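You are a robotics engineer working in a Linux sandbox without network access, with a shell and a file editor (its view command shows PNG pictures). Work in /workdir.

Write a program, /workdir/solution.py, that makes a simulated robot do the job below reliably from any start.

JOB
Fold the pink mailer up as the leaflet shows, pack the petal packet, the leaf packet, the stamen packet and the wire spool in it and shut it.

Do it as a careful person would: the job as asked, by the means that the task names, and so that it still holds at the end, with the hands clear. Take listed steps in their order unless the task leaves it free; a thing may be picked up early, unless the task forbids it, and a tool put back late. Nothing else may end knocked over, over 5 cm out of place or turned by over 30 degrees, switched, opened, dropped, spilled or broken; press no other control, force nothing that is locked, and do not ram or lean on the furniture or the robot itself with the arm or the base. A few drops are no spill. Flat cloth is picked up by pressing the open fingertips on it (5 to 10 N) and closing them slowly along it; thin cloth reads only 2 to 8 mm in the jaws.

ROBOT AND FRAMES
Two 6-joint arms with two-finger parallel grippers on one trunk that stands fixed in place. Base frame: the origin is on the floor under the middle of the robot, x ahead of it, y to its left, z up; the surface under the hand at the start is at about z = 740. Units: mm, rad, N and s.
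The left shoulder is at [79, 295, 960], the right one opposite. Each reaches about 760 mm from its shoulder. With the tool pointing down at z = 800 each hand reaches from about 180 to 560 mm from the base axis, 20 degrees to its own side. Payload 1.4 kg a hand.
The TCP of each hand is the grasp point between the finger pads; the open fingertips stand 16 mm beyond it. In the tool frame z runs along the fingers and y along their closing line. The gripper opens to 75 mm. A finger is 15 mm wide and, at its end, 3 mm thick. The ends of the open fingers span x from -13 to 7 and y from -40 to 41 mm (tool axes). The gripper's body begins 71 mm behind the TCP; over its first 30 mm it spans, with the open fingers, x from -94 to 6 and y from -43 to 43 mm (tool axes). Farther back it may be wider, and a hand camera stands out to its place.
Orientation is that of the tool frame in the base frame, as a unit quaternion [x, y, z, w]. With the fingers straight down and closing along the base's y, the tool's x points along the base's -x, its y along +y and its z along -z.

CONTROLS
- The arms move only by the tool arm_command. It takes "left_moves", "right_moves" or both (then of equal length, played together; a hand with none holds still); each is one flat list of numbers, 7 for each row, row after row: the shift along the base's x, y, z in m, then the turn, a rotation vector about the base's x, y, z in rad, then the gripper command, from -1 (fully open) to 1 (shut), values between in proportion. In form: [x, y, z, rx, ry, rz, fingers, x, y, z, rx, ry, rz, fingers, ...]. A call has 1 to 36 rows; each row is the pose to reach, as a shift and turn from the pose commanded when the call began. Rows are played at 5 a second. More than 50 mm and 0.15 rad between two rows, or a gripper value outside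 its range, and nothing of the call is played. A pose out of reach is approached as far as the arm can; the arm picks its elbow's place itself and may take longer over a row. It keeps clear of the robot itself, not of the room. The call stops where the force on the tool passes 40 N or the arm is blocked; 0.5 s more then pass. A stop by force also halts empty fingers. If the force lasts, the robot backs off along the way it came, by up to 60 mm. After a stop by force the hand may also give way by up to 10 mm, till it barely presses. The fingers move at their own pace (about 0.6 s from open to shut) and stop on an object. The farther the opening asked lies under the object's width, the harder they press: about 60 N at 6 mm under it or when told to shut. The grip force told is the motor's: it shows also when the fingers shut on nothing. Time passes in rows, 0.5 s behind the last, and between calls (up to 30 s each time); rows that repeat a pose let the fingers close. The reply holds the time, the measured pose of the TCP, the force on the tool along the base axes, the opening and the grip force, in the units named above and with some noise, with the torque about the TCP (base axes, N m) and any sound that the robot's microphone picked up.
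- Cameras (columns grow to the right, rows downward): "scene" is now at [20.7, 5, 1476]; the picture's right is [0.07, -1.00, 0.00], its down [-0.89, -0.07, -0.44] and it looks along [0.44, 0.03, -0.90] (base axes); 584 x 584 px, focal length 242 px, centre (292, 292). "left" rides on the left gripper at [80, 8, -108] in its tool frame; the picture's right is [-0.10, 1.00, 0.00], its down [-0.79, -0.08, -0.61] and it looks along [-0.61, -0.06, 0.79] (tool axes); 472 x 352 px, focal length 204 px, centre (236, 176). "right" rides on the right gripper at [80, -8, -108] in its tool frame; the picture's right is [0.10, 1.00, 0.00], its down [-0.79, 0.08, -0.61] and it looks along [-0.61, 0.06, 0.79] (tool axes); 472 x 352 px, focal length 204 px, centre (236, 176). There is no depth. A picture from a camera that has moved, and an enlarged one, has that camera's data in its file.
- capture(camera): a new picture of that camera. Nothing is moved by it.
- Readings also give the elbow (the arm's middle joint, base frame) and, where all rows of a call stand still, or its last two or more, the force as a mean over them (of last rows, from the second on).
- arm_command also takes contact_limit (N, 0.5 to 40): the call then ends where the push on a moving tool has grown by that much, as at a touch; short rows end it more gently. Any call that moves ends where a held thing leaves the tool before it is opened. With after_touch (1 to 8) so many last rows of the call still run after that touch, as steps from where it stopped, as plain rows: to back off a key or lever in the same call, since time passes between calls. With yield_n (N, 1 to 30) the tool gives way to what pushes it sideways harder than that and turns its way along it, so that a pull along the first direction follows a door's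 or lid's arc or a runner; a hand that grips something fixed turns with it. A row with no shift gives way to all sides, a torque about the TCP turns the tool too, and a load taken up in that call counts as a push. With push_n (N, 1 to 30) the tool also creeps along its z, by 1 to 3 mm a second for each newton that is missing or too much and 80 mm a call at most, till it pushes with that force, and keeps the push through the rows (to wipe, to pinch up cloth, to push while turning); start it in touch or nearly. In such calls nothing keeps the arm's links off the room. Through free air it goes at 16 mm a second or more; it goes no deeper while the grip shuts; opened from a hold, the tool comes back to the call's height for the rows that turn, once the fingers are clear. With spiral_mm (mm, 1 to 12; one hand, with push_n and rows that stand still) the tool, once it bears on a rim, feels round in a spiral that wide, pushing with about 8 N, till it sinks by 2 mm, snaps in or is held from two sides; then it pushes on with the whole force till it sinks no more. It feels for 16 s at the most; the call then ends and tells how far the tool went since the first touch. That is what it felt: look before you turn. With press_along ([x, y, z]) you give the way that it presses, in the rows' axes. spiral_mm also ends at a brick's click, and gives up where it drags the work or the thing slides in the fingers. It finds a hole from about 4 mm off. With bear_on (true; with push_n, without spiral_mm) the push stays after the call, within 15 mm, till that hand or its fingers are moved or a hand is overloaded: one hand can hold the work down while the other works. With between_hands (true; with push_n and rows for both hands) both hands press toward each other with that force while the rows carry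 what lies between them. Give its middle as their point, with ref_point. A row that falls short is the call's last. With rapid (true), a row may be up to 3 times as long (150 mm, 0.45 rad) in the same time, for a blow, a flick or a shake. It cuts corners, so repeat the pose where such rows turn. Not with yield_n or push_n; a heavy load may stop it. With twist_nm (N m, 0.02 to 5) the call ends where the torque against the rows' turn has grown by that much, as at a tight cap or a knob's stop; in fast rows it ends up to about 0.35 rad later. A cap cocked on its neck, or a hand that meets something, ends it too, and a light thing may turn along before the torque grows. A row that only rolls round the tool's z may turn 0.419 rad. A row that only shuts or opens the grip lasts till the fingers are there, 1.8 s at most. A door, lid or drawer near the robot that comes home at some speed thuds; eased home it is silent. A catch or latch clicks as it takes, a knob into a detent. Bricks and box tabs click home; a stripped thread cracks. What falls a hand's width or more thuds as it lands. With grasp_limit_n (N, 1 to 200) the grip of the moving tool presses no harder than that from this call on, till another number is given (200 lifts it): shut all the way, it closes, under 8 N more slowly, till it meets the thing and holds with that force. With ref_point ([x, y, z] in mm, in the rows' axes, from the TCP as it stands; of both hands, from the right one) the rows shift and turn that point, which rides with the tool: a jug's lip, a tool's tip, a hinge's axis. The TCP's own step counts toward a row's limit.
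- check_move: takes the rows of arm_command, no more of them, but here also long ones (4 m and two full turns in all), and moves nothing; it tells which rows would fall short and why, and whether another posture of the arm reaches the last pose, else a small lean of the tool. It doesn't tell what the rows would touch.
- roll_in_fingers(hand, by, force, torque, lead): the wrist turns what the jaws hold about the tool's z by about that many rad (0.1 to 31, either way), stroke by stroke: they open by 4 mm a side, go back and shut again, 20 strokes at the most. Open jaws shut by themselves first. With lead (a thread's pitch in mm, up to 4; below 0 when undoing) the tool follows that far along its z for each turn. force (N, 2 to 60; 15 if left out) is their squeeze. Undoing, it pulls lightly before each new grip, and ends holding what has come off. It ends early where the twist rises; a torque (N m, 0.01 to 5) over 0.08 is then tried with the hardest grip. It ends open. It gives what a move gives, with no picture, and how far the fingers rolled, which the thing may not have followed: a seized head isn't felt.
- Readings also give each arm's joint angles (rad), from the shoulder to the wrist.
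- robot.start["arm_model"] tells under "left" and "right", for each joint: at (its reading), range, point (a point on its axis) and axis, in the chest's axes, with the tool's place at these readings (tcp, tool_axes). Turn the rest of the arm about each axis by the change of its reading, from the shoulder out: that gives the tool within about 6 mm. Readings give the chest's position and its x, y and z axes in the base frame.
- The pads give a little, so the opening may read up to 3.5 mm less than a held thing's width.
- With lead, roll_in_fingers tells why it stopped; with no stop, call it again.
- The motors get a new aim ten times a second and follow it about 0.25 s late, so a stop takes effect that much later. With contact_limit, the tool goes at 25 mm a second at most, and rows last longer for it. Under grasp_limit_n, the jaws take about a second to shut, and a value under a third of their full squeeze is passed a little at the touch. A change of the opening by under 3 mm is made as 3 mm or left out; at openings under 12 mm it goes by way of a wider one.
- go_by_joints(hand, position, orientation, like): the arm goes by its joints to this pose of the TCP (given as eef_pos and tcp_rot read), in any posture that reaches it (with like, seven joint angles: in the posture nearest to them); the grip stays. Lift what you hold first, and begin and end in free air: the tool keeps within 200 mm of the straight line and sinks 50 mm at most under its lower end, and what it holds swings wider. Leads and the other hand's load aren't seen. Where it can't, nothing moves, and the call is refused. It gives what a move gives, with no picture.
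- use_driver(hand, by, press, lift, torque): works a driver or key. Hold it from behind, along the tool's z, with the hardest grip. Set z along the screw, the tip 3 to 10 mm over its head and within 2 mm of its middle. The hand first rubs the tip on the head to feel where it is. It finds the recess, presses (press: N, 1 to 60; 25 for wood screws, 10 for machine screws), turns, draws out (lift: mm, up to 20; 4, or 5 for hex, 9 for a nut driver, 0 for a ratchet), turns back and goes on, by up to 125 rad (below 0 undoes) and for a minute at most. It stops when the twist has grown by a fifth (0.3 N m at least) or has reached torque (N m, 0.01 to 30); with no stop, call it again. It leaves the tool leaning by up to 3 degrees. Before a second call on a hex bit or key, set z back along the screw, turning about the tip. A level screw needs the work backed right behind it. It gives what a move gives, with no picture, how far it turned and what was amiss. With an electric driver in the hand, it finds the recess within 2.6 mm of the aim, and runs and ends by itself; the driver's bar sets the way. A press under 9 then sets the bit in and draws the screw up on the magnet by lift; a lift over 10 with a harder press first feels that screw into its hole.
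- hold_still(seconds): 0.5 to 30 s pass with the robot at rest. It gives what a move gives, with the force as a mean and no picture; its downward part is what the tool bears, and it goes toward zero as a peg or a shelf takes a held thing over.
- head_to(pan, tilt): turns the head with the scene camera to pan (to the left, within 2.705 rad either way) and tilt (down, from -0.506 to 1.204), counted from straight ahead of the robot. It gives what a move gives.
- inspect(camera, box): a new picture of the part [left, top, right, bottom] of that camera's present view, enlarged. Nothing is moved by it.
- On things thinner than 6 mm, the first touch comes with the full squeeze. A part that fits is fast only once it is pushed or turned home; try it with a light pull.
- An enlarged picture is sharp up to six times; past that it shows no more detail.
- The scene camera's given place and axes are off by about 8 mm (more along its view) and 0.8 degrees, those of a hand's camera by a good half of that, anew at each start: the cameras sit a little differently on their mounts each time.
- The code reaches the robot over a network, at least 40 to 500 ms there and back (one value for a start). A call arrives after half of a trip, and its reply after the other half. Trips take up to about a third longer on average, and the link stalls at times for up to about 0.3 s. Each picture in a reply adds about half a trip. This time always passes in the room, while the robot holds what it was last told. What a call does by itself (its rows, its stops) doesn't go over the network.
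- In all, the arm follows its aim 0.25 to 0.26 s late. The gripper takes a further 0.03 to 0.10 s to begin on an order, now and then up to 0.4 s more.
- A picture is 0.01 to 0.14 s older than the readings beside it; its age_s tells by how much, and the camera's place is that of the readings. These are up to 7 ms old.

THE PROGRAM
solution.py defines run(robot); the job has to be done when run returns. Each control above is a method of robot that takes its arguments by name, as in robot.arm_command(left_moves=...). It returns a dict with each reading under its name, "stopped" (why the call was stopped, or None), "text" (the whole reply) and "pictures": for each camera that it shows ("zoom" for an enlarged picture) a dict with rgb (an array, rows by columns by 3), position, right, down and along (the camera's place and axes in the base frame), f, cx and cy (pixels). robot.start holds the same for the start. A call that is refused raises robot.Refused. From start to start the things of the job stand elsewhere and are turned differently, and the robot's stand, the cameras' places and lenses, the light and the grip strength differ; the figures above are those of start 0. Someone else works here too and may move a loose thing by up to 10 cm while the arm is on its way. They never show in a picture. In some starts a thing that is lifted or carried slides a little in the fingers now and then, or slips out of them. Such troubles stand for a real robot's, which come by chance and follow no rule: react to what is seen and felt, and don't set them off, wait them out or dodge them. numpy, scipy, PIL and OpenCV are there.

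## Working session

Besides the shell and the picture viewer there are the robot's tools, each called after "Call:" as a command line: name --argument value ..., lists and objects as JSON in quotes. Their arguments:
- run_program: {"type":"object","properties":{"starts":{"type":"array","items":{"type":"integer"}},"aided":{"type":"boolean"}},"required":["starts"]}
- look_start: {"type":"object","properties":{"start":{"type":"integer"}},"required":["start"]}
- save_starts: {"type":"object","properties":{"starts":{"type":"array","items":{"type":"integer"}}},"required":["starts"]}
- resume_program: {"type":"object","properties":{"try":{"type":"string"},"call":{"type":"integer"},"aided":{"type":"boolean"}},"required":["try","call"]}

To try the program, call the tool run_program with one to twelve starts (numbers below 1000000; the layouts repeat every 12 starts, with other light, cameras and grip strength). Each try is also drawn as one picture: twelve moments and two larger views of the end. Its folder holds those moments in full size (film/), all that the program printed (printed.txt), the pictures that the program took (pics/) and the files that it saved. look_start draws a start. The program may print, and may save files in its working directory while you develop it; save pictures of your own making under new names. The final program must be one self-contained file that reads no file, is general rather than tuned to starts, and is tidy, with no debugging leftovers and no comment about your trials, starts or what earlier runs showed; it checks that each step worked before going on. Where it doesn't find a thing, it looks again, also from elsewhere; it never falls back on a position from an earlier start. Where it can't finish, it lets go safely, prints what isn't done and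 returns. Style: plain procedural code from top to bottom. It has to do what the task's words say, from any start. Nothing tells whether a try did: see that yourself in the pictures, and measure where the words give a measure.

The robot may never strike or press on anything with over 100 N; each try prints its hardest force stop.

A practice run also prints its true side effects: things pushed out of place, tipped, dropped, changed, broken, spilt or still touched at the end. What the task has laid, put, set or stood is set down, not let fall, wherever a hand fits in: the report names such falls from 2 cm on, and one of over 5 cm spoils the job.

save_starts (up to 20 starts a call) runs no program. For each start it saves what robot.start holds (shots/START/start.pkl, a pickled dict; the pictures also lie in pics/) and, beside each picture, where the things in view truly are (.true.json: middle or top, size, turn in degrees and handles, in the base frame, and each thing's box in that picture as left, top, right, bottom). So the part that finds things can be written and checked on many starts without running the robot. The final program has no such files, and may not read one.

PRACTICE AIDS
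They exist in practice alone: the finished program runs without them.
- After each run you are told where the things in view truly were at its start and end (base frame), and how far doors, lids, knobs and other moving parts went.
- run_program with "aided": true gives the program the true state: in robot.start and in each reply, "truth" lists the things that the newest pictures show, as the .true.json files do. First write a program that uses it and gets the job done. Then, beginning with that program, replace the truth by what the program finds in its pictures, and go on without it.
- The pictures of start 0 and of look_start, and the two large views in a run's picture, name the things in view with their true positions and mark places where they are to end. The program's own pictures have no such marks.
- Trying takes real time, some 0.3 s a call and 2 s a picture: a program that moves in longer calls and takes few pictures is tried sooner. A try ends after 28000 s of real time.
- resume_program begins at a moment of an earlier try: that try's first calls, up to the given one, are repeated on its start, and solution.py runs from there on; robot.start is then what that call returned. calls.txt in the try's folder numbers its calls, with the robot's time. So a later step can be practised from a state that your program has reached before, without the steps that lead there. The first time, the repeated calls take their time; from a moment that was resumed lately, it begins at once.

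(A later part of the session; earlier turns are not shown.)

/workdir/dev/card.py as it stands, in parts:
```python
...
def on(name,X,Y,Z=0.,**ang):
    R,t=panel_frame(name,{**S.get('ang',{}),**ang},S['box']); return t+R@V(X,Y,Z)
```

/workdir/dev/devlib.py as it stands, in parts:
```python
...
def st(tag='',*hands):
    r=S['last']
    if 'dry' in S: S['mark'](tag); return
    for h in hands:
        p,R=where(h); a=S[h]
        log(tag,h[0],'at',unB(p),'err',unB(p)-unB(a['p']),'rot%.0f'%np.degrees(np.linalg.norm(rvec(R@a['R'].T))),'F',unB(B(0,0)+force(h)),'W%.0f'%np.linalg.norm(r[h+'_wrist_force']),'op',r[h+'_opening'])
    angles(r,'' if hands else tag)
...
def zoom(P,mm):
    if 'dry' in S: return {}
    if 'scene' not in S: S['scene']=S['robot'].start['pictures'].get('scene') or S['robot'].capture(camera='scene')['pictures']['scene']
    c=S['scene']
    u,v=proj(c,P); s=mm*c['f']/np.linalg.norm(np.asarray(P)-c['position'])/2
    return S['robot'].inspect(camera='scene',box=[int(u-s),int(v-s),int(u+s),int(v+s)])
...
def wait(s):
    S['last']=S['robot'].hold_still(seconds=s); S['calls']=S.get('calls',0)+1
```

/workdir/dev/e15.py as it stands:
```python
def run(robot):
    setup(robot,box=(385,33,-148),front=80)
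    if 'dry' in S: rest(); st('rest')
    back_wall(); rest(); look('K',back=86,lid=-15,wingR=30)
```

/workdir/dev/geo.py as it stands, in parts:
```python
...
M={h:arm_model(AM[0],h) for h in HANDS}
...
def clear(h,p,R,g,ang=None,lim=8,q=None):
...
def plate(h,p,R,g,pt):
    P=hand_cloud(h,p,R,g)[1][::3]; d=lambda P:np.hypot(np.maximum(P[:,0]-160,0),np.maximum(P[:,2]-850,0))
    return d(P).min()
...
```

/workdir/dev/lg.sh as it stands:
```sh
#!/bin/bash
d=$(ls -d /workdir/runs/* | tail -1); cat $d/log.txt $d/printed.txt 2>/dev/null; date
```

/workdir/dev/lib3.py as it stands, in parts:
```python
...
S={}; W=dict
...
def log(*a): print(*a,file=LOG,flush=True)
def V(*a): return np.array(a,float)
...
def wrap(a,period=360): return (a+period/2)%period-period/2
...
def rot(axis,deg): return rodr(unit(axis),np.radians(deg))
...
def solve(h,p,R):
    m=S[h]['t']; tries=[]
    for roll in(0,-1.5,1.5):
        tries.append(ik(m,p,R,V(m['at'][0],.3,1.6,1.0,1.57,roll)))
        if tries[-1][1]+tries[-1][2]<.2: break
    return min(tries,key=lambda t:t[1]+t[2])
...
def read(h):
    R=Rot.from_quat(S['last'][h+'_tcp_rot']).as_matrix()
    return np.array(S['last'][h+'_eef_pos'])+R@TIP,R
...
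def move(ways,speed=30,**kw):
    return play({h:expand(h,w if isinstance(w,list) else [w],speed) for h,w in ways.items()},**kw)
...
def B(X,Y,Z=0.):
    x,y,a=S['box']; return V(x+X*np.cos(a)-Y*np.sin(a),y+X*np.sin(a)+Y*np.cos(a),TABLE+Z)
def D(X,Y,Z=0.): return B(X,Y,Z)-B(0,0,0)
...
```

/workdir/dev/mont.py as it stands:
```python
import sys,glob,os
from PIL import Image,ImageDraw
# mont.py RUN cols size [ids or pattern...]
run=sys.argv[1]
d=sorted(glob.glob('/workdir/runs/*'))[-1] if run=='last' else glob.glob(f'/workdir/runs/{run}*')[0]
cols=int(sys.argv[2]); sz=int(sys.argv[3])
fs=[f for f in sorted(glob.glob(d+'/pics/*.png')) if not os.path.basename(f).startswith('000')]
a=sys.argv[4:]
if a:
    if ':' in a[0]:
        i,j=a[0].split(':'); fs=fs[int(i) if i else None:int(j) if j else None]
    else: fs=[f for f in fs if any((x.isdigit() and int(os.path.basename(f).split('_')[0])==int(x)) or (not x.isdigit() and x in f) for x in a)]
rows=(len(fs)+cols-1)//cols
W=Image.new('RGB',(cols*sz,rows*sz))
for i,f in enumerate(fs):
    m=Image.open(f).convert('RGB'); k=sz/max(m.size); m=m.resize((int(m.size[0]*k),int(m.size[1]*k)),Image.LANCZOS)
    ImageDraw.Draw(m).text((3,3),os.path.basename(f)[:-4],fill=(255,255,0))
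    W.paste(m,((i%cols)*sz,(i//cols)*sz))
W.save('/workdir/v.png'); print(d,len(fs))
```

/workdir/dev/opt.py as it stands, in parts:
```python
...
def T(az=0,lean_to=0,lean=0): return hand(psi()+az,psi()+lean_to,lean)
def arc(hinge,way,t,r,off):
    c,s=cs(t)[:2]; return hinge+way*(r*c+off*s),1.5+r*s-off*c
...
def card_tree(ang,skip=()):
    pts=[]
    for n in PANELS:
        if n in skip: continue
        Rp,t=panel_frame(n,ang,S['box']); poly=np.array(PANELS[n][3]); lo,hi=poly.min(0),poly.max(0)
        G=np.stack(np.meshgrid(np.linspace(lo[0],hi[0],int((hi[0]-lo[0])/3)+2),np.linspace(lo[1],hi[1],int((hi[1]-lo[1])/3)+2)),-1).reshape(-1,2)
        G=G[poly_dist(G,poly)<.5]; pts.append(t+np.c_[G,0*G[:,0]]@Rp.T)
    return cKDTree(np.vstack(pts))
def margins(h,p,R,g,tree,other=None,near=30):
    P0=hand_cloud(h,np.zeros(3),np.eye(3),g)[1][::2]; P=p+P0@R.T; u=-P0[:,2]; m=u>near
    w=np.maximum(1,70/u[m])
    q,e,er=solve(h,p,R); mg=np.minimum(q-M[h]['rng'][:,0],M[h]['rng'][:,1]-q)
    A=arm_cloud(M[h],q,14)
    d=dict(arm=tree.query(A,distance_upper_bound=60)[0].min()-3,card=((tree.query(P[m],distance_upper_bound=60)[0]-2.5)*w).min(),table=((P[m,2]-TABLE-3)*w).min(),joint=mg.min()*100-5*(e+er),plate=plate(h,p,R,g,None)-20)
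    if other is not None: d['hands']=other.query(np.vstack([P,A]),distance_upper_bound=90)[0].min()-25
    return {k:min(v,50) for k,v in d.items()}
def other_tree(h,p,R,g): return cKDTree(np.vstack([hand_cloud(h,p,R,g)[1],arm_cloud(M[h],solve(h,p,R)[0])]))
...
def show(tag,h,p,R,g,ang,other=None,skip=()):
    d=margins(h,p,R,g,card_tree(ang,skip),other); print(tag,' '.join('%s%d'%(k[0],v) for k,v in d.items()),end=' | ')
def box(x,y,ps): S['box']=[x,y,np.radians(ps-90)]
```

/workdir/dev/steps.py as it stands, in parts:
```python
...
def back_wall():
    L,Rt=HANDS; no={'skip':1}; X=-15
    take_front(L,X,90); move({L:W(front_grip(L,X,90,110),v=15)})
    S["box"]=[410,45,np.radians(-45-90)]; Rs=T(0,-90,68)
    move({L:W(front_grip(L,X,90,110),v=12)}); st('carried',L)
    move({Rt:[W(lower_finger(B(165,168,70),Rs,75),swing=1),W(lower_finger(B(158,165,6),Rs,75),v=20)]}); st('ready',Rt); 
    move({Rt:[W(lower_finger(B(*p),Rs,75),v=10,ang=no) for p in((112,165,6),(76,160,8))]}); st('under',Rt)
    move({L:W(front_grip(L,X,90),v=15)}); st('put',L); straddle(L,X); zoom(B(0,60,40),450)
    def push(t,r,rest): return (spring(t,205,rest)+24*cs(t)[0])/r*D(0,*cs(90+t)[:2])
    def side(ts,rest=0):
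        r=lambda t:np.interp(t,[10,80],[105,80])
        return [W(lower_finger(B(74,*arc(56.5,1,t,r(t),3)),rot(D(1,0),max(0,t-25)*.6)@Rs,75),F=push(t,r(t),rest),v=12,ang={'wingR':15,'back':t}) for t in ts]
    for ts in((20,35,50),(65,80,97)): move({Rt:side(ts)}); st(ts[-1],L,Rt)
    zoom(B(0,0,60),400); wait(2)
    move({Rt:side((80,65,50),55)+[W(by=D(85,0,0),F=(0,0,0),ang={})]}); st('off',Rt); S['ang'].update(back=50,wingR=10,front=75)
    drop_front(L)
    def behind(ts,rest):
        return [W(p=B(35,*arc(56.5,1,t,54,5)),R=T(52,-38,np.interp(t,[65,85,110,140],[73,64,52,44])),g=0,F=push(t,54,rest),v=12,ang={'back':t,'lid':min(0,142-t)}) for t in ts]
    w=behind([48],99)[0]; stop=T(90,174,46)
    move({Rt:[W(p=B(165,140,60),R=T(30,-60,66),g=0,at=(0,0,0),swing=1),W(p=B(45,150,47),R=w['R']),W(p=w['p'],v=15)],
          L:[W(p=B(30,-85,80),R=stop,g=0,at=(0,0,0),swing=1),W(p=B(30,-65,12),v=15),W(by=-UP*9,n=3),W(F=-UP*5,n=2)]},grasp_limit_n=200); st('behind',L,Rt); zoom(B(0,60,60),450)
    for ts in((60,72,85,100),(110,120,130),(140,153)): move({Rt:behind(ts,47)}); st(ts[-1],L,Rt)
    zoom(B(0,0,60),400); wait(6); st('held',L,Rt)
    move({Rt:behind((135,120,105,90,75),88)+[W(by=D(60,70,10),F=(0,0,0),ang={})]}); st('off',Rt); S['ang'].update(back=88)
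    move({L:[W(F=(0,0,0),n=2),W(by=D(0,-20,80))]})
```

Call:
resume_program --try "021_start0" --call 72 --aided true

```text
start 0: the program ran to its end; ended at 249 s after 29 calls; force stops 0; side effects: none; picture: runs/024_start0/film.png
truly, at the start (base frame, mm): pink mailer middle [365.0, 81.0, 741.0], turned -89.0 degrees; petal packet middle [385.0, 404.0, 749.0], turned -99.0 degrees; pink mailer inside top [369.0, 81.0, 743.0], turned -89.0 degrees; leaf packet middle [489.0, 312.0, 748.0], turned 140.0 degrees; stamen packet middle [276.0, -341.0, 748.0], turned 123.0 degrees; wire spool middle [445.0, -329.0, 748.0], turned -89.0 degrees; pink mailer left outer wall middle [362.0, 211.0, 741.0], turned to -0.0 degrees (shut 90.0, open 0.0); pink mailer left wall top middle [361.0, 246.0, 741.0], turned to 0.0 degrees (shut 90.0, open 0.0); pink mailer left front ear middle [276.0, 199.0, 741.0], turned to -0.0 degrees (shut 90.0, open 0.0); pink mailer left inner wall middle [361.0, 280.0, 741.0], turned to 0.0 degrees (shut 90.0, open 0.0); pink mailer left back ear middle [449.0, 203.0, 741.0], turned to 0.0 degrees (shut 90.0, open 0.0); pink mailer right front ear middle [282.0, -41.0, 741.0], turned to -0.0 degrees (shut 90.0, open 0.0); pink mailer front wall middle [278.0, 79.0, 741.0], turned to 0.0 degrees (shut 90.0, open 0.0); pink mailer right wall top middle [369.0, -84.0, 741.0], turned to 0.0 degrees (shut 90.0, open 0.0); pink mailer right outer wall middle [368.0, -49.0, 741.0], turned to -0.0 degrees (shut 90.0, open 0.0); pink mailer right inner wall middle [370.0, -118.0, 741.0], turned to 0.0 degrees (shut 90.0, open 0.0)
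truly, at the end (base frame, mm): pink mailer middle [411.0, 45.0, 742.0], turned -145.0 degrees; petal packet middle [385.0, 404.0, 749.0], turned -99.0 degrees; pink mailer inside top [413.0, 41.0, 743.0], turned -145.0 degrees; leaf packet middle [489.0, 312.0, 748.0], turned 140.0 degrees; stamen packet middle [276.0, -341.0, 748.0], turned 123.0 degrees; wire spool middle [445.0, -329.0, 748.0], turned -89.0 degrees; pink mailer right lid wing middle [400.0, -132.0, 827.0], turned to 6.8 degrees (shut 90.0, open 0.0); pink mailer left front ear middle [473.0, 165.0, 771.0], turned to -1.1 degrees (shut 90.0, open 0.0); pink mailer front wall middle [375.0, 96.0, 772.0], turned to 79.4 degrees (shut 90.0, open 0.0); pink mailer right back ear middle [358.0, -88.0, 763.0], turned to 0.4 degrees (shut 90.0, open 0.0); pink mailer tuck flap middle [525.0, -117.0, 884.0], turned to 0.1 degrees (shut 90.0, open 0.0); pink mailer right inner wall middle [248.0, -70.0, 742.0], turned to -0.0 degrees (shut 90.0, open 0.0); pink mailer right wall top middle [276.0, -50.0, 741.0], turned to 0.0 degrees (shut 90.0, open 0.0); pink mailer lid middle [491.0, -69.0, 825.0], turned to -0.0 degrees (shut 90.0, open 0.0); pink mailer right front ear middle [277.0, 27.0, 771.0], turned to -1.1 degrees (shut 90.0, open 0.0); pink mailer left outer wall middle [517.0, 120.0, 742.0], turned to 0.2 degrees (shut 90.0, open 0.0)
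truly, parts that move: pink mailer left outer wall turns from 90 (shut) to 0 (open) degrees: -0 at the start, -0 to 0.8 on the way, 0.2 at the end; pink mailer left wall top turns from 90 (shut) to 0 (open) degrees: 0 at the start, 0 to 0 on the way, 0 at the end; pink mailer left front ear turns from 90 (shut) to 0 (open) degrees: -0 at the start, -1.2 to -0 on the way, -1.1 at the end; pink mailer left inner wall turns from 90 (shut) to 0 (open) degrees: 0 at the start, 0 to 0 on the way, 0 at the end; pink mailer left back ear turns from 90 (shut) to 0 (open) degrees: 0 at the start, 0 to 0.2 on the way, 0.2 at the end; pink mailer right front ear turns from 90 (shut) to 0 (open) degrees: -0 at the start, -1.2 to -0 on the way, -1.1 at the end; pink mailer front wall turns from 90 (shut) to 0 (open) degrees: 0 at the start, 0 to 96.9 on the way, 79.4 at the end; pink mailer right wall top turns from 90 (shut) to 0 (open) degrees: 0 at the start, 0 to 0 on the way, 0 at the end
```

```bash
cd /workdir; dev/lg.sh | grep -v '^ *$' | tail -n +9; python3 dev/mont.py last 4 400 zoom
```

```text
put l at [-18.  -58.6  25.8] err [-3.  -2.1  0.3] rot1 F [0.6 0.4 0.1] W3 op 2.2
     front=97 wingR=4 [([412.0, 52.0, 750.0], -133.0, 6)]
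hold l at [-19.  -55.    1.4] err [-4.   1.  -1.6] rot1 F [  0.3  -1.8 -17.1] W20 op 56.4
     front=80 wingR=12 lid=2 back=8 [([413.0, 51.0, 741.0], -134.0, 0)]
50 l at [-18.6 -56.1   0.3] err [-3.6 -0.1 -2.7] rot1 F [  0.2  -1.9 -16.6] W21 op 56.3
50 r at [ 64.3 115.6  97. ] err [ 4.4  7.5 -5.6] rot2 F [-2.1 -2.6  0.4] W6 op 75.0
     wingR=19 lid=5 back=44 
97 l at [-18.4 -55.6   1.1] err [-3.4  0.4 -1.9] rot1 F [  0.2  -1.8 -16.9] W21 op 56.3
97 r at [ 61.2  33.  107.6] err [1.2 7.1 1. ] rot1 F [-1.3 -3.2 -0.7] W6 op 75.0
     wingR=15 lid=0 back=93 
off r at [146.1 106.1  99.9] err [ 1.1 -2.  -2.8] rot1 F [2.5 0.2 1.5] W3 op 75.0
     wingR=7 back=46 
behind l at [ 29.5 -66.9  -0.5] err [-0.5 -1.9 -3.5] rot1 F [-0.3 -1.  -3.4] W12 op 0.0
behind r at [37.3 95.7 34.3] err [ 2.3 -0.7 -4. ] rot1 F [-0.3 -0.1  0.3] W6 op 0.0
      [([412.0, 53.0, 741.0], -134.0, 0)]
100 l at [ 29.9 -67.   -0.9] err [-0.1 -2.  -3.9] rot1 F [-0.4 -1.  -3.6] W14 op 0.0
100 r at [42.7 40.  51.1] err [  7.7 -12.   -4.4] rot3 F [-0.2 -1.1 -0.4] W5 op 0.0
     front=89 back=50 [([403.0, 51.0, 769.0], -141.0, 28)]
130 l at [ 29.4 -66.7  -0.6] err [-0.6 -1.7 -3.6] rot1 F [-0.2 -0.7 -4. ] W13 op 0.0
130 r at [41.9 19.5 39.4] err [ 6.9 -6.1 -6.7] rot1 F [ 0.3 -1.7 -1.1] W4 op 0.0
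     front=96 back=47 [([401.0, 54.0, 775.0], -140.0, 35)]
153 l at [ 29.7 -66.7  -0.5] err [-0.3 -1.7 -3.5] rot1 F [-0.2 -0.6 -4.2] W12 op 0.0
153 r at [48.7 11.6 15.6] err [ 13.7   0.9 -14.9] rot3 F [-1.7 -2.7 -2.8] W3 op 0.0
      [([399.0, 48.0, 774.0], -145.0, 35)]
held l at [ 30.2 -67.1  -1. ] err [ 0.2 -2.1 -4. ] rot1 F [-0.3 -0.5 -4.3] W12 op 0.0
held r at [48.  11.7 14.5] err [ 13.   1. -16.] rot3 F [-1.2 -2.3 -2. ] W3 op 0.0
off r at [ 92.5 145.4  65.3] err [-2.5  0.1  2.9] rot0 F [0.5 0.5 0.2] W6 op 0.0
     front=79 [([411.0, 45.0, 742.0], -145.0, 0)]
    LOOK K call 21 t=0  
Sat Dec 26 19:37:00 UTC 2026
/workdir/runs/024_start0 6
```

View /workdir/v.png

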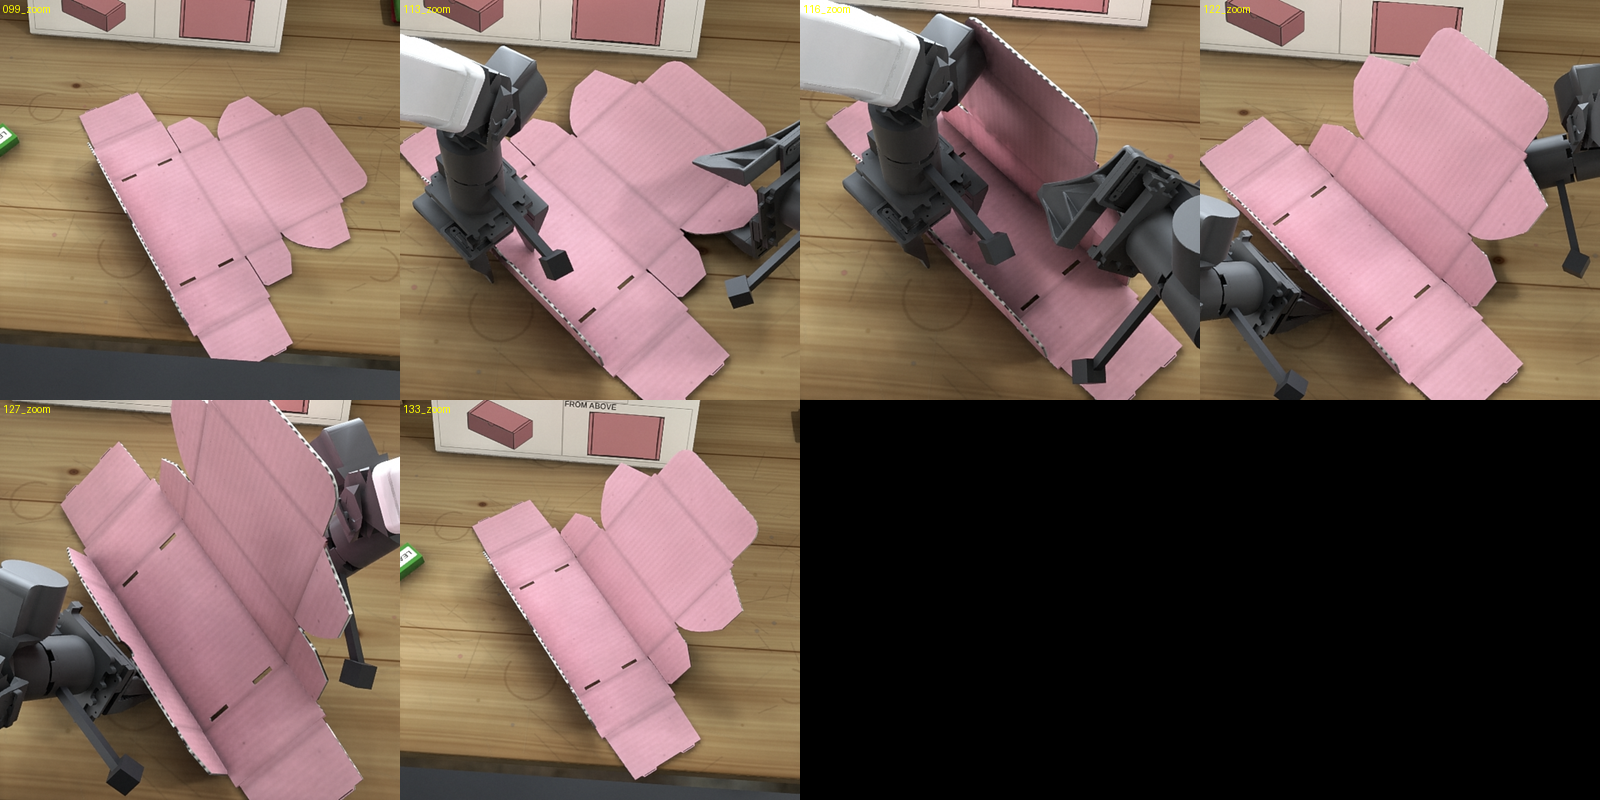

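```bash
cd /workdir/dev
cat > t4.py <<'E'
exec(open('/workdir/dev/opt.py').read())
def lf(p,R,g=75): return p+R[:,1]*np.sign(R[2,1])*g/2
def jm(h,p,R,g=0):
    q,e,er=solve(h,p,R); mg=np.minimum(q-M[h]['rng'][:,0],M[h]['rng'][:,1]-q); return '%d/%d'%(min(50,mg.min()*100-5*(e+er)),min(50,plate(h,p,R,g,None)-20))
for ps,xc,yc in((-45,380,45),(-45,360,45),(-30,380,45),(-30,360,45),(-30,360,10),(-20,360,30),(-20,340,30),(-10,350,20),(0,340,0)):
    box(xc,yc,ps); Rs=T(0,-90,68); R2=rot(D(1,0),43)@Rs
    print(ps,xc,yc,'p1',jm('right',lf(B(158,165,8),Rs),Rs,75),jm('right',lf(B(74,*arc(56.5,1,97,80,3)),R2),R2,75),'str',jm('left',B(-15,-56,3),T(90)),jm('left',B(-15,-56,135),T(90)),'hold',jm('left',B(-197,-10,3),T(0)),jm('left',B(-197,-10,80),T(0)),end=' push ')
    for lt in(-38,-50):
        print(lt,*[jm('right',p,T(90+lt,lt,l)) for p,l in((B(10,170,65),70),(B(10,*arc(56.5,1,50,95,5)),70),(B(10,*arc(56.5,1,100,95,5)),55),(B(10,*arc(56.5,1,155,95,5)),40))],end='  ')
    print()
E
time python3 t4.py
```

```text
-45 380 45 p1 12/48 9/7 str 50/50 43/50 hold 42/50 18/50 push -38 25/50 25/50 50/50 50/50  -50 29/50 34/50 50/50 50/50  
-45 360 45 p1 4/28 6/-12 str 50/50 45/50 hold 50/50 29/50 push -38 25/50 26/50 50/50 50/50  -50 29/50 34/50 50/50 50/49  
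-30 380 45 p1 47/50 13/34 str 42/50 42/50 hold 50/50 39/50 push -38 -99/50 -63/50 48/50 50/50  -50 -12/50 25/50 50/50 50/50  
-30 360 45 p1 47/50 8/14 str 39/50 39/50 hold 50/50 45/50 push -38 -73/50 -10/50 50/50 50/50  -50 25/50 25/50 50/50 50/50  
-30 360 10 p1 40/50 3/14 str 30/50 30/50 hold 50/50 42/50 push -38 -54/50 -18/50 50/50 50/50  -50 12/50 25/50 50/50 50/50  
-20 360 30 p1 36/50 18/39 str 14/50 14/50 hold 50/50 50/50 push -38 -141/50 -66/50 13/50 50/50  -50 -82/50 -23/50 50/50 50/50  
-20 340 30 p1 36/50 12/19 str 10/50 10/50 hold 50/50 50/50 push -38 -114/50 -49/50 26/50 50/50  -50 -57/50 15/50 50/50 50/50  
-10 350 20 p1 30/50 33/50 str -27/50 -27/50 hold 50/50 50/50 push -38 -188/50 -111/50 -25/50 50/50  -50 -129/50 -53/50 25/50 50/50  
0 340 0 p1 28/50 47/50 str -98/48 -98/50 hold 50/50 50/50 push -38 -230/50 -151/50 -59/50 33/50  -50 -172/50 -95/50 -11/50 50/50  
real	0m1.475s
user	0m1.488s
sys	0m0.092s
```

```bash
cd /workdir/dev; python3 - <<'E'
s=open('steps.py').read()
s=s.replace('S["box"]=[410,45,np.radians(-45-90)]','S["box"]=[388,48,np.radians(-42-90)]')
i=s.index("    def behind(ts,rest):")
s=s[:i]+'''    def behind(ts,rest):
        return [W(p=B(5,*arc(56.5,1,t,92,5)),R=T(45,-45,np.interp(t,[60,85,110,140],[72,64,50,35])),g=0,F=push(t,92,rest)*1.2,v=14,ang={'back':t-3,'lid':9}) for t in ts]
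    w=behind([42],99)[0]
    move({Rt:[W(p=B(165,160,60),R=T(30,-60,66),g=0,at=(0,0,0),swing=1),W(p=B(25,185,55),R=w['R']),W(p=w['p'],v=15)],
          L:[W(p=B(-198,-10,90),R=T(0),g=52,at=(0,0,0),swing=1),W(p=B(-198,-10,8),v=20),W(by=-UP*6,n=2),W(F=-UP*20,n=4)]},grasp_limit_n=200); st('behind',L,Rt); zoom(B(0,60,60),450)
    for ts in((55,70,85,100),(110,120,130),(142,156)): move({Rt:behind(ts,47)}); st(ts[-1],L,Rt)
    zoom(B(0,0,60),400); wait(6); st('held',L,Rt)
    move({Rt:behind((135,120,105,90,75),88)+[W(by=D(60,50,10),F=(0,0,0),ang={})]}); st('off',Rt); S['ang'].update(back=88)
    move({L:[W(F=(0,0,0),n=2),W(by=D(-10,0,80))]})
'''
open('steps.py','w').write(s)
E
./mk.sh lib3.py cal_const.py card.py devlib.py steps.py e15.py; python3 dry.py 156| tail -12
```

```text
put t=25 n=8 {}
hold t=28 n=9 {}
50 t=32 n=10 {'r wingR/fing': -25, 'r wingR/body': 1}
97 t=36 n=11 {'r wingR/fing': -18, 'r wingR/body': -5, 'hands': 29, 'l lid/arm': -18, 'l tuck/arm': -27, 'l wingL/arm': -7}
off t=43 n=12 {'r wingR/fing': -20, 'r wingR/body': -3}
behind t=53 n=14 {'r tuck/body': -14, 'r lid/body': -8}
100 t=57 n=15 {'r lid/body': -5, 'r tuck/body': -10, 'r wingR/cam': 2}
130 t=60 n=16 {}
156 t=62 n=17 {}
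held t=68 n=17 {}
off t=74 n=18 {'r lid/fing': -16, 'r tuck/body': 0, 'r wingR/fing': -7}
end t=80 n=20 {}
```

Call:
resume_program --try "021_start0" --call 72 --aided true

```text
start 0: the program ran to its end; ended at 250 s after 29 calls; force stops 0; side effects: none; picture: runs/025_start0/film.png
truly, at the start (base frame, mm): pink mailer middle [365.0, 81.0, 741.0], turned -89.0 degrees; petal packet middle [385.0, 404.0, 749.0], turned -99.0 degrees; pink mailer inside top [369.0, 81.0, 743.0], turned -89.0 degrees; leaf packet middle [489.0, 312.0, 748.0], turned 140.0 degrees; stamen packet middle [276.0, -341.0, 748.0], turned 123.0 degrees; wire spool middle [445.0, -329.0, 748.0], turned -89.0 degrees; pink mailer left outer wall middle [362.0, 211.0, 741.0], turned to -0.0 degrees (shut 90.0, open 0.0); pink mailer left wall top middle [361.0, 246.0, 741.0], turned to 0.0 degrees (shut 90.0, open 0.0); pink mailer left front ear middle [276.0, 199.0, 741.0], turned to -0.0 degrees (shut 90.0, open 0.0); pink mailer left inner wall middle [361.0, 280.0, 741.0], turned to 0.0 degrees (shut 90.0, open 0.0); pink mailer left back ear middle [449.0, 203.0, 741.0], turned to 0.0 degrees (shut 90.0, open 0.0); pink mailer right front ear middle [282.0, -41.0, 741.0], turned to -0.0 degrees (shut 90.0, open 0.0); pink mailer front wall middle [278.0, 79.0, 741.0], turned to 0.0 degrees (shut 90.0, open 0.0); pink mailer right wall top middle [369.0, -84.0, 741.0], turned to 0.0 degrees (shut 90.0, open 0.0); pink mailer right outer wall middle [368.0, -49.0, 741.0], turned to -0.0 degrees (shut 90.0, open 0.0); pink mailer right inner wall middle [370.0, -118.0, 741.0], turned to 0.0 degrees (shut 90.0, open 0.0)
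truly, at the end (base frame, mm): pink mailer middle [390.0, 55.0, 742.0], turned -131.0 degrees; petal packet middle [385.0, 404.0, 749.0], turned -99.0 degrees; pink mailer inside top [393.0, 53.0, 743.0], turned -131.0 degrees; leaf packet middle [489.0, 312.0, 748.0], turned 140.0 degrees; stamen packet middle [276.0, -341.0, 748.0], turned 123.0 degrees; wire spool middle [445.0, -329.0, 748.0], turned -89.0 degrees; pink mailer left front ear middle [420.0, 187.0, 771.0], turned to -1.1 degrees (shut 90.0, open 0.0); pink mailer right lid wing middle [362.0, -66.0, 860.0], turned to 5.6 degrees (shut 90.0, open 0.0); pink mailer front wall middle [342.0, 96.0, 772.0], turned to 77.5 degrees (shut 90.0, open 0.0); pink mailer right inner wall middle [260.0, -96.0, 742.0], turned to -0.0 degrees (shut 90.0, open 0.0); pink mailer right back ear middle [359.0, -76.0, 771.0], turned to -6.5 degrees (shut 90.0, open 0.0); pink mailer left wall top middle [498.0, 180.0, 741.0], turned to 0.0 degrees (shut 90.0, open 0.0); pink mailer left outer wall middle [475.0, 154.0, 742.0], turned to -0.0 degrees (shut 90.0, open 0.0); pink mailer left inner wall middle [520.0, 206.0, 742.0], turned to -0.0 degrees (shut 90.0, open 0.0); pink mailer right wall top middle [282.0, -70.0, 742.0], turned to 0.0 degrees (shut 90.0, open 0.0); pink mailer left lid wing middle [508.0, 99.0, 860.0], turned to 0.1 degrees (shut 90.0, open 0.0)
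truly, parts that move: pink mailer left outer wall turns from 90 (shut) to 0 (open) degrees: -0 at the start, -0.1 to 0.8 on the way, -0 at the end; pink mailer left wall top turns from 90 (shut) to 0 (open) degrees: 0 at the start, 0 to 0.2 on the way, 0 at the end; pink mailer left front ear turns from 90 (shut) to 0 (open) degrees: -0 at the start, -1.2 to -0 on the way, -1.1 at the end; pink mailer left inner wall turns from 90 (shut) to 0 (open) degrees: 0 at the start, -0.1 to 0 on the way, -0 at the end; pink mailer left back ear turns from 90 (shut) to 0 (open) degrees: 0 at the start, -18.8 to 0.2 on the way, -6.5 at the end; pink mailer right front ear turns from 90 (shut) to 0 (open) degrees: -0 at the start, -1.2 to -0 on the way, -1.1 at the end; pink mailer front wall turns from 90 (shut) to 0 (open) degrees: 0 at the start, 0 to 97 on the way, 77.5 at the end; pink mailer right wall top turns from 90 (shut) to 0 (open) degrees: 0 at the start, 0 to 0 on the way, 0 at the end
```

```bash
cd /workdir; dev/lg.sh | grep -v '^ *$' | tail -n +13; python3 dev/mont.py last 3 400 3:
```

```text
50 l at [-19.3 -55.9   0.8] err [-4.3  0.1 -2.2] rot1 F [  0.3  -1.8 -16.9] W22 op 56.3
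50 r at [ 64.3 115.7  97.7] err [ 4.3  7.6 -5. ] rot2 F [-2.6 -2.6  0.5] W5 op 75.0
     wingR=18 lid=5 back=44 
97 l at [-18.9 -55.8   0.8] err [-3.9  0.2 -2.2] rot1 F [  0.3  -1.8 -16.9] W22 op 56.3
97 r at [ 60.8  32.4 107.8] err [0.8 6.5 1.2] rot1 F [-0.6 -3.3 -0.2] W6 op 75.0
     wingR=15 lid=0 back=93 
off r at [145.8 106.8 100.2] err [ 0.8 -1.3 -2.4] rot0 F [1.6 0.1 1. ] W4 op 75.0
     wingR=7 back=46 
behind l at [-198.7  -11.4   -1.9] err [-0.7 -1.4 -3.9] rot0 F [  0.    0.6 -20.3] W25 op 52.4
behind r at [  6.8 125.9  55.4] err [ 1.8 -2.3 -3.9] rot1 F [-0.   0.3  0.2] W7 op 0.0
      [([390.0, 55.0, 742.0], -131.0, 0)]
100 l at [-198.5  -11.9   -2.3] err [-0.5 -1.9 -4.3] rot0 F [  0.1   0.6 -20.1] W25 op 52.4
100 r at [ 9.  40.8 91.1] err [ 4.  -4.7 -1.9] rot1 F [-0.4 -2.  -1. ] W7 op 0.0
     lid=3 back=100 
130 l at [-198.1  -11.8   -2.4] err [-0.1 -1.8 -4.4] rot0 F [  0.    0.6 -20. ] W25 op 52.4
130 r at [ 9.7 -3.3 72.2] err [ 4.7 -4.5 -3. ] rot1 F [-0.4 -1.4 -1.4] W3 op 0.0
     back=130 
156 l at [-198.4  -11.3   -2.5] err [-0.4 -1.3 -4.5] rot0 F [  0.    0.5 -20. ] W26 op 52.4
156 r at [  9.6 -21.6  50.8] err [4.6 3.9 7.3] rot1 F [-3.1 -3.9 -7.4] W9 op 0.0
     lid=20 back=141 backearL=-7 [([390.0, 55.0, 741.0], -131.0, 0)]
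held l at [-198.6  -10.9   -1.6] err [-0.6 -0.9 -3.6] rot0 F [  0.    0.5 -20.2] W26 op 52.4
held r at [  9.2 -24.   48.3] err [4.2 1.5 4.8] rot1 F [-2.1 -2.9 -5.9] W7 op 0.0
     lid=15 front=78 back=145 backearL=-19 
off r at [ 62.6 135.5  99.4] err [-2.4  0.3  0.3] rot1 F [1.5 0.4 0.9] W6 op 0.0
     backearL=-6 backearR=-6 lid=7 back=85 [([390.0, 55.0, 742.0], -131.0, 0)]
    LOOK K call 21 t=0  
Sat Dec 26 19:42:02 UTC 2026
/workdir/runs/025_start0 4
```

View /workdir/v.png

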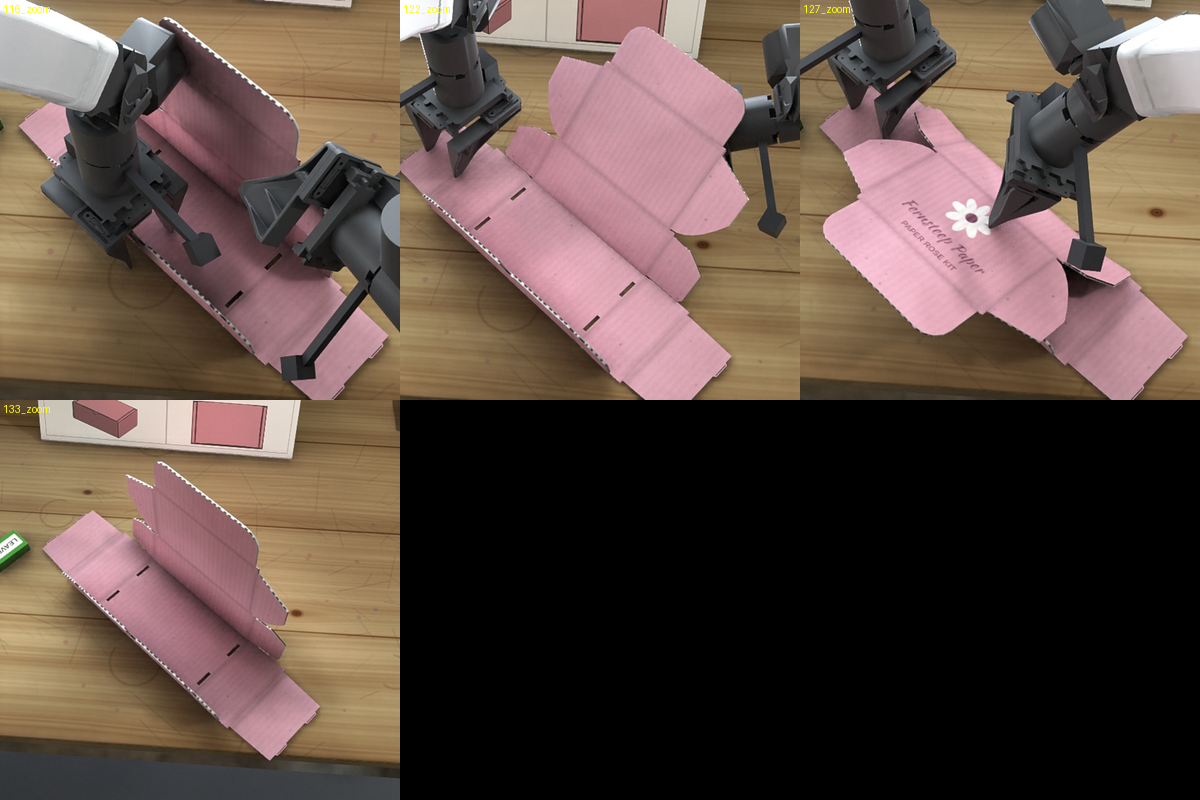

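```bash
cd /workdir/dev; tail -5 ../runs/025_start0/calls.txt | cut -c1-150
cat >> opt.py <<'E'
def reachout(R,n,u):
    """How far the shut fingers stand out from their tip along n, over their last u mm."""
    n=R.T@n; return max(abs(n[1])*(3+k/7)+max(6*n[0],-(5+.86*k)*n[0])-k*n[2] for k in(0,u))
def psearch(h,path,other=None,n=250,top=3,rng=((-180,180),(-180,180),(0,70)),g=0):
    trees=[card_tree(a,skip) for _,a,skip in path]; rs=np.random.RandomState(0); out=[]
    def ms(x):
        R=T(*x); L=[]
        for (p,_,_),t in zip(path,trees):
            L.append(margins(h,p(R),R,g,t,other))
            if min(L[-1].values())<-30: break
        return {k:min(m[k] for m in L) for k in L[0]}
    def f(x):
        d=np.array(list(ms(x).values())); return np.log(np.exp(-(d-d.min())/3).sum())*3-d.min()
    X=[[rs.uniform(*r) for r in rng] for _ in range(n)]; X.sort(key=f)
    for x in X[:top]:
        r=minimize(f,x,method='Nelder-Mead',options=dict(maxfev=60,initial_simplex=np.array(x)+np.vstack([np.zeros(3),np.eye(3)*12])))
        out.append((round(-r.fun),np.round(wrap(r.x)).astype(int).tolist(),' '.join('%s%d'%(k[0],v) for k,v in ms(r.x).items())))
    return sorted(out,key=lambda o:-o[0])
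E
cat > t4.py <<'E'
import sys
exec(open('/workdir/dev/opt.py').read())
ps,xc,yc=map(float,sys.argv[1:4]); box(xc,yc,ps)
A=dict(front=85,back=84,lid=4,wingR=6); S['ang']=A
Rh=T(-90,90,35); ph=B(-25,-57,25); o=other_tree('left',ph,Rh,3); show('hold','left',ph,Rh,3,A,skip=['front']); print()
def ear(name,Y,t,**more):
    a={**A,name:t,**more}; p=on(name,94.8+38,Y,0,**a); n=on(name,94.8+38,Y,-1,**a)-p
    return (lambda R:p+n*(1.5+reachout(R,-n,22)),a,[name])
for r in psearch('right',[ear('backearR',88,t) for t in(-10,50,100,150)],o): print('back',r)
for r in psearch('right',[ear('frontearR',-88,t,backearR=90) for t in(-10,50,100,150)],o): print('front',r)
E
(python3 t4.py 0 400 0 > o1.txt & python3 t4.py -25 400 20 > o2.txt; wait); cat o1.txt o2.txt
```

```text
97 239.6 s hold_still
98 243.7 s arm_command
99 246.2 s arm_command
100 249.8 s arm_command
101 250.2 s inspect
hold a28 c19 t50 j50 p50 | 
back (4, [-44, -134, 65], 'a50 c4 t9 j22 p50 h50')
back (0, [-20, -150, 55], 'a50 c0 t23 j42 p50 h24')
back (-1, [-35, -154, 51], 'a50 c0 t33 j44 p50 h20')
front (22, [115, -88, 48], 'a40 c23 t31 j32 p50 h27')
front (19, [-79, -88, 41], 'a23 c21 t23 j29 p50 h42')
front (18, [-70, -94, 36], 'a19 c19 t30 j40 p50 h30')
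hold a22 c19 t50 j48 p50 | 
back (0, [-38, -132, 58], 'a50 c0 t20 j10 p20 h50')
back (0, [-7, -154, 48], 'a42 c0 t30 j39 p33 h15')
back (-1, [-31, -156, 49], 'a49 c0 t39 j32 p47 h16')
front (13, [104, -83, 46], 'a40 c16 t32 j24 p14 h21')
front (3, [-49, -81, 43], 'a10 c5 t11 j8 p6 h50')
front (-2, [63, -58, 62], 'a10 c-1 t15 j39 p9 h32')
```

```bash
cd /workdir/dev; cat > t4.py <<'E'
import sys
exec(open('/workdir/dev/opt.py').read())
box(400,0,0)
A=dict(front=85,back=84,lid=4,wingR=6); S['ang']=A
Rh=T(-90,90,35); ph=B(-25,-57,25); o=other_tree('left',ph,Rh,3)
def ear(name,Y,t,**more):
    a={**A,name:t,**more}; p=on(name,94.8+38,Y,0,**a); n=on(name,94.8+38,Y,-1,**a)-p
    return (lambda R:p+n*(1.5+reachout(R,-n,22)),a,[])
for x in((0,-90,55),(0,-120,55),(-20,-110,55),(-45,-120,45),(-60,-110,40),(150,-90,55),(120,-90,50),(90,-90,55),(90,-110,55),(90,-70,55),(-70,-90,38)):
    print(x,end=' ')
    for t in(-10,30,60,100,150):
        p,a,_=ear('backearR',85,t); R=T(*x); d=margins('right',p(R),R,0,card_tree(a),o); k=min(d,key=d.get); print('%d:%s%d'%(t,k[0],d[k]),clear('right',p(R),R,0,a,lim=1) if k=='card' else '',end=' ')
    print()
E
python3 t4.py | sed "s/'//g; s/backearR/be/g; s/wingR/w/g"
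```

```text
(0, -90, 55) -10:c21 {be/tip: 1, be/fing: -2} 30:c21 {be/tip: 0} 60:c8 {be/tip: 0} 100:c-1 {be/tip: 0, w/body: -16} 150:c-1 {back/fing: -4, be/fing: -14, w/body: -25, w/fing: -6, w/wrist: -2} 
(0, -120, 55) -10:c7 {be/fing: -4} 30:c18 {be/tip: 1} 60:c9 {be/tip: 0} 100:c0 {be/tip: 0, w/body: -5} 150:c-2 {be/tip: 0, w/body: -26, w/fing: -20, w/wrist: -5} 
(-20, -110, 55) -10:c13 {be/fing: -1, be/tip: 1} 30:c25 {be/tip: 0} 60:c21 {be/tip: 0} 100:c0 {be/tip: 0, w/body: -1} 150:c-1 {be/tip: 0, w/body: -25} 
(-45, -120, 45) -10:c10 {be/fing: -4} 30:c13 {be/tip: 1} 60:c15 {be/tip: 0} 100:c2 {be/tip: 0} 150:c-1 {be/tip: 0, w/body: -26} 
(-60, -110, 40) -10:c14 {be/fing: -5} 30:c14 {be/tip: 0} 60:c4 {be/tip: 0} 100:c-1 {be/tip: 0, w/body: -2} 150:c-2 {be/tip: 0, w/body: -24} 
(150, -90, 55) -10:j-74  30:j-77  60:j-62  100:j-41  150:j-25  
(120, -90, 50) -10:c-1 {w/body: -7, w/fing: -10} 30:c2 {w/body: 0} 60:c0 {be/tip: 1, w/body: 0} 100:c-1 {be/tip: 0, w/body: -16} 150:c-1 {lid/body: -2, be/tip: 0, w/body: -22, w/fing: 0} 
(90, -90, 55) -10:c0 {w/fing: -1} 30:c-1 {w/fing: 0} 60:c3 {be/tip: 0, w/body: -4} 100:c0 {be/tip: 0, w/body: -20} 150:c-2 {lid/body: -12, be/tip: 1, w/body: -21, w/wrist: -19} 
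(90, -110, 55) -10:c-1 {be/fing: -1, w/body: -5, w/fing: -9} 30:t12  60:c7 {} 100:c8 {be/tip: 0} 150:c-2 {be/tip: 0, w/body: -26} 
(90, -70, 55) -10:t6  30:c-1 {be/tip: 0, w/body: 0, w/fing: -7} 60:c-2 {be/tip: 0, w/body: -11, w/fing: -20} 100:c-2 {be/tip: 0, w/body: -25, w/fing: -26, w/wrist: -6} 150:c-1 {lid/body: -18, lid/fing: -20, w/body: -22, w/fing: -17, w/wrist: -21} 
(-70, -90, 38) -10:c5 {be/tip: 1, be/fing: -2} 30:c26 {be/tip: 0} 60:c10 {be/tip: 0} 100:c-1 {be/tip: 0, w/body: -13} 150:c-2 {be/tip: 0, w/body: -26, w/fing: -11, w/wrist: -3} 
```

```bash
cd /workdir/dev; cat > t4.py <<'E'
import sys
exec(open('/workdir/dev/opt.py').read())
box(400,0,0)
A=dict(front=85,back=84,lid=4,wingR=6); S['ang']=A
Rh=T(-90,90,35); ph=B(-25,-57,25); o=other_tree('left',ph,Rh,3)
def ear(name,Y,t,**more):
    a={**A,name:t,**more}; p=on(name,94.8+38,Y,0,**a); n=on(name,94.8+38,Y,-1,**a)-p
    return (lambda R:p+n*(1.5+reachout(R,-n,22)),a,[name])
for x0,x1 in(((-20,-100,50),(-50,-150,45)),((-30,-100,45),(-60,-150,40)),((-30,-95,45),(-30,-150,50)),((-20,-100,50),(-40,-145,55)),((-30,-100,45),(-70,-160,40))):
    print(x0,x1,end=' ')
    for t in(-10,30,60,90,120,150):
        p,a,sk=ear('backearR',85,t); R=T(*(V(*x0)+(V(*x1)-x0)*np.clip((t-20)/100,0,1))); d=margins('right',p(R),R,0,card_tree(a,sk),o); k=min(d,key=d.get); print('%d:%s%d'%(t,k[0],d[k]),clear('right',p(R),R,0,a,lim=0) or '',end=' ')
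    print()
for x in((-75,-90,40),(-60,-100,40),(-45,-110,40),(110,-90,45)):
    print(x,end=' ')
    for t in(-10,30,60,90,120,150):
        p,a,sk=ear('frontearR',-85,t,backearR=92); R=T(*x); d=margins('right',p(R),R,0,card_tree(a,sk),o); k=min(d,key=d.get); print('%d:%s%d'%(t,k[0],d[k]),clear('right',p(R),R,0,a,lim=0) or '',end=' ')
    print()
E
python3 t4.py | sed "s/'//g; s/backearR/be/g; s/wingR/w/g; s/frontearR/fe/g"
```

```text
(-20, -100, 50) (-50, -150, 45) -10:c19  30:c17 {be/tip: 0} 60:c16 {be/tip: 0} 90:c13 {be/tip: 0} 120:c0 {fe/body: -6, be/tip: 0} 150:c-1 {w/body: -18} 
(-30, -100, 45) (-60, -150, 40) -10:t20  30:c9 {be/tip: 0} 60:c11 {be/tip: 0} 90:c11 {be/tip: 0} 120:c0 {fe/body: -2, be/tip: 0} 150:h-13 {w/body: -21} 
(-30, -95, 45) (-30, -150, 50) -10:t17  30:c8 {be/tip: 0} 60:c13 {be/tip: 0} 90:c7 {be/tip: 0} 120:c5 {be/tip: 0} 150:c0 {w/body: -11} 
(-20, -100, 50) (-40, -145, 55) -10:c19  30:c18 {be/tip: 0} 60:c21 {be/tip: 0} 90:c19 {be/tip: 0} 120:c0 {fe/body: -3, be/tip: 0} 150:c0 {w/body: -6} 
(-30, -100, 45) (-70, -160, 40) -10:t20  30:c9 {be/tip: 0} 60:c14 {be/tip: 0} 90:c7 {be/tip: 0} 120:h-13 {fe/body: -2, be/tip: 0} 150:h-24  
(-75, -90, 40) -10:t19  30:t23 {fe/tip: 0} 60:t24 {fe/tip: 0} 90:c24 {fe/tip: 0} 120:c22  150:c18 {fe/tip: 0} 
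(-60, -100, 40) -10:t17  30:t20  60:t22 {fe/tip: 0} 90:c22 {fe/tip: 0} 120:c21  150:c10 {fe/tip: 0} 
(-45, -110, 40) -10:p25  30:t31  60:t32 {fe/tip: 0} 90:c22 {fe/tip: 0} 120:c11  150:c5 {fe/tip: 0} 
(110, -90, 45) -10:t35  30:t38  60:c39  90:c26  120:c24  150:h20  
```

```bash
cd /workdir/dev; cat > t4.py <<'E'
import sys
exec(open('/workdir/dev/opt.py').read())
box(400,0,0)
A=dict(front=85,back=84,lid=4,wingR=6); S['ang']=A
Rh=T(-90,90,35); ph=B(-65,-57,25); o=other_tree('left',ph,Rh,3); show('hold','left',ph,Rh,3,A,skip=['front']); print()
def ear(name,Y,t,**more):
    a={**A,name:t,**more}; p=on(name,94.8+38,Y,0,**a); n=on(name,94.8+38,Y,-1,**a)-p
    return (lambda R:p+n*(1.5+reachout(R,-n,22)),a,[name])
for t in(110,150):
  for r in psearch('right',[ear('backearR',88,t,frontearR=90)],o,top=3,rng=((-150,30),(-200,-90),(20,60))): print(t,r)
for x0,x1 in(((-20,-100,50),(-60,-160,45)),((-20,-100,50),(-70,-160,45)),((-20,-100,50),(-80,-165,42)),((-20,-100,50),(-50,-165,50))):
    print(x0,x1,end=' ')
    for t in(-10,30,60,90,120,150):
        p,a,sk=ear('backearR',87,t,frontearR=90); R=T(*(V(*x0)+(V(*x1)-x0)*np.clip((t-20)/120,0,1))); d=margins('right',p(R),R,0,card_tree(a,sk),o); k=min(d,key=d.get); print('%d:%s%d'%(t,k[0],d[k]),clear('right',p(R),R,0,a,lim=0) or '',end=' ')
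    print()
E
python3 t4.py | sed "s/'//g; s/backearR/be/g; s/wingR/w/g; s/frontearR/fe/g"
```

```text
hold a29 c-1 t50 j50 p50 | 
110 (21, [-42, -132, 60], a50 c21 t24 j46 p50 h50)
110 (18, [-1, 172, 39], a35 c18 t50 j50 p50 h31)
110 (17, [-1, -174, 40], a40 c17 t50 j50 p50 h45)
150 (17, [-3, -177, 46], a47 c17 t35 j50 p50 h23)
150 (17, [0, -176, 47], a50 c17 t33 j50 p50 h22)
150 (15, [-9, -171, 46], a45 c14 t36 j50 p50 h31)
(-20, -100, 50) (-60, -160, 45) -10:c19  30:c16  60:c17 {be/tip: 0} 90:c15 {be/tip: 0} 120:c3 {be/tip: 0} 150:c-1 {fe/body: -9, w/body: -1} 
(-20, -100, 50) (-70, -160, 45) -10:c19  30:c16  60:c18 {be/tip: 0} 90:c18 {be/tip: 0} 120:c4 {be/tip: 0} 150:c-1 {front/body: -6, fe/body: -9} 
(-20, -100, 50) (-80, -165, 42) -10:c19  30:c16  60:c19 {be/tip: 0} 90:c21 {be/tip: 0} 120:c6 {be/tip: 0} 150:h-3 {front/body: -4, fe/body: -7} 
(-20, -100, 50) (-50, -165, 50) -10:c19  30:c17  60:c19 {be/tip: 0} 90:c17 {be/tip: 0} 120:c-2 {be/tip: 0} 150:c-1 {fe/body: -9, be/tip: 0} 
```

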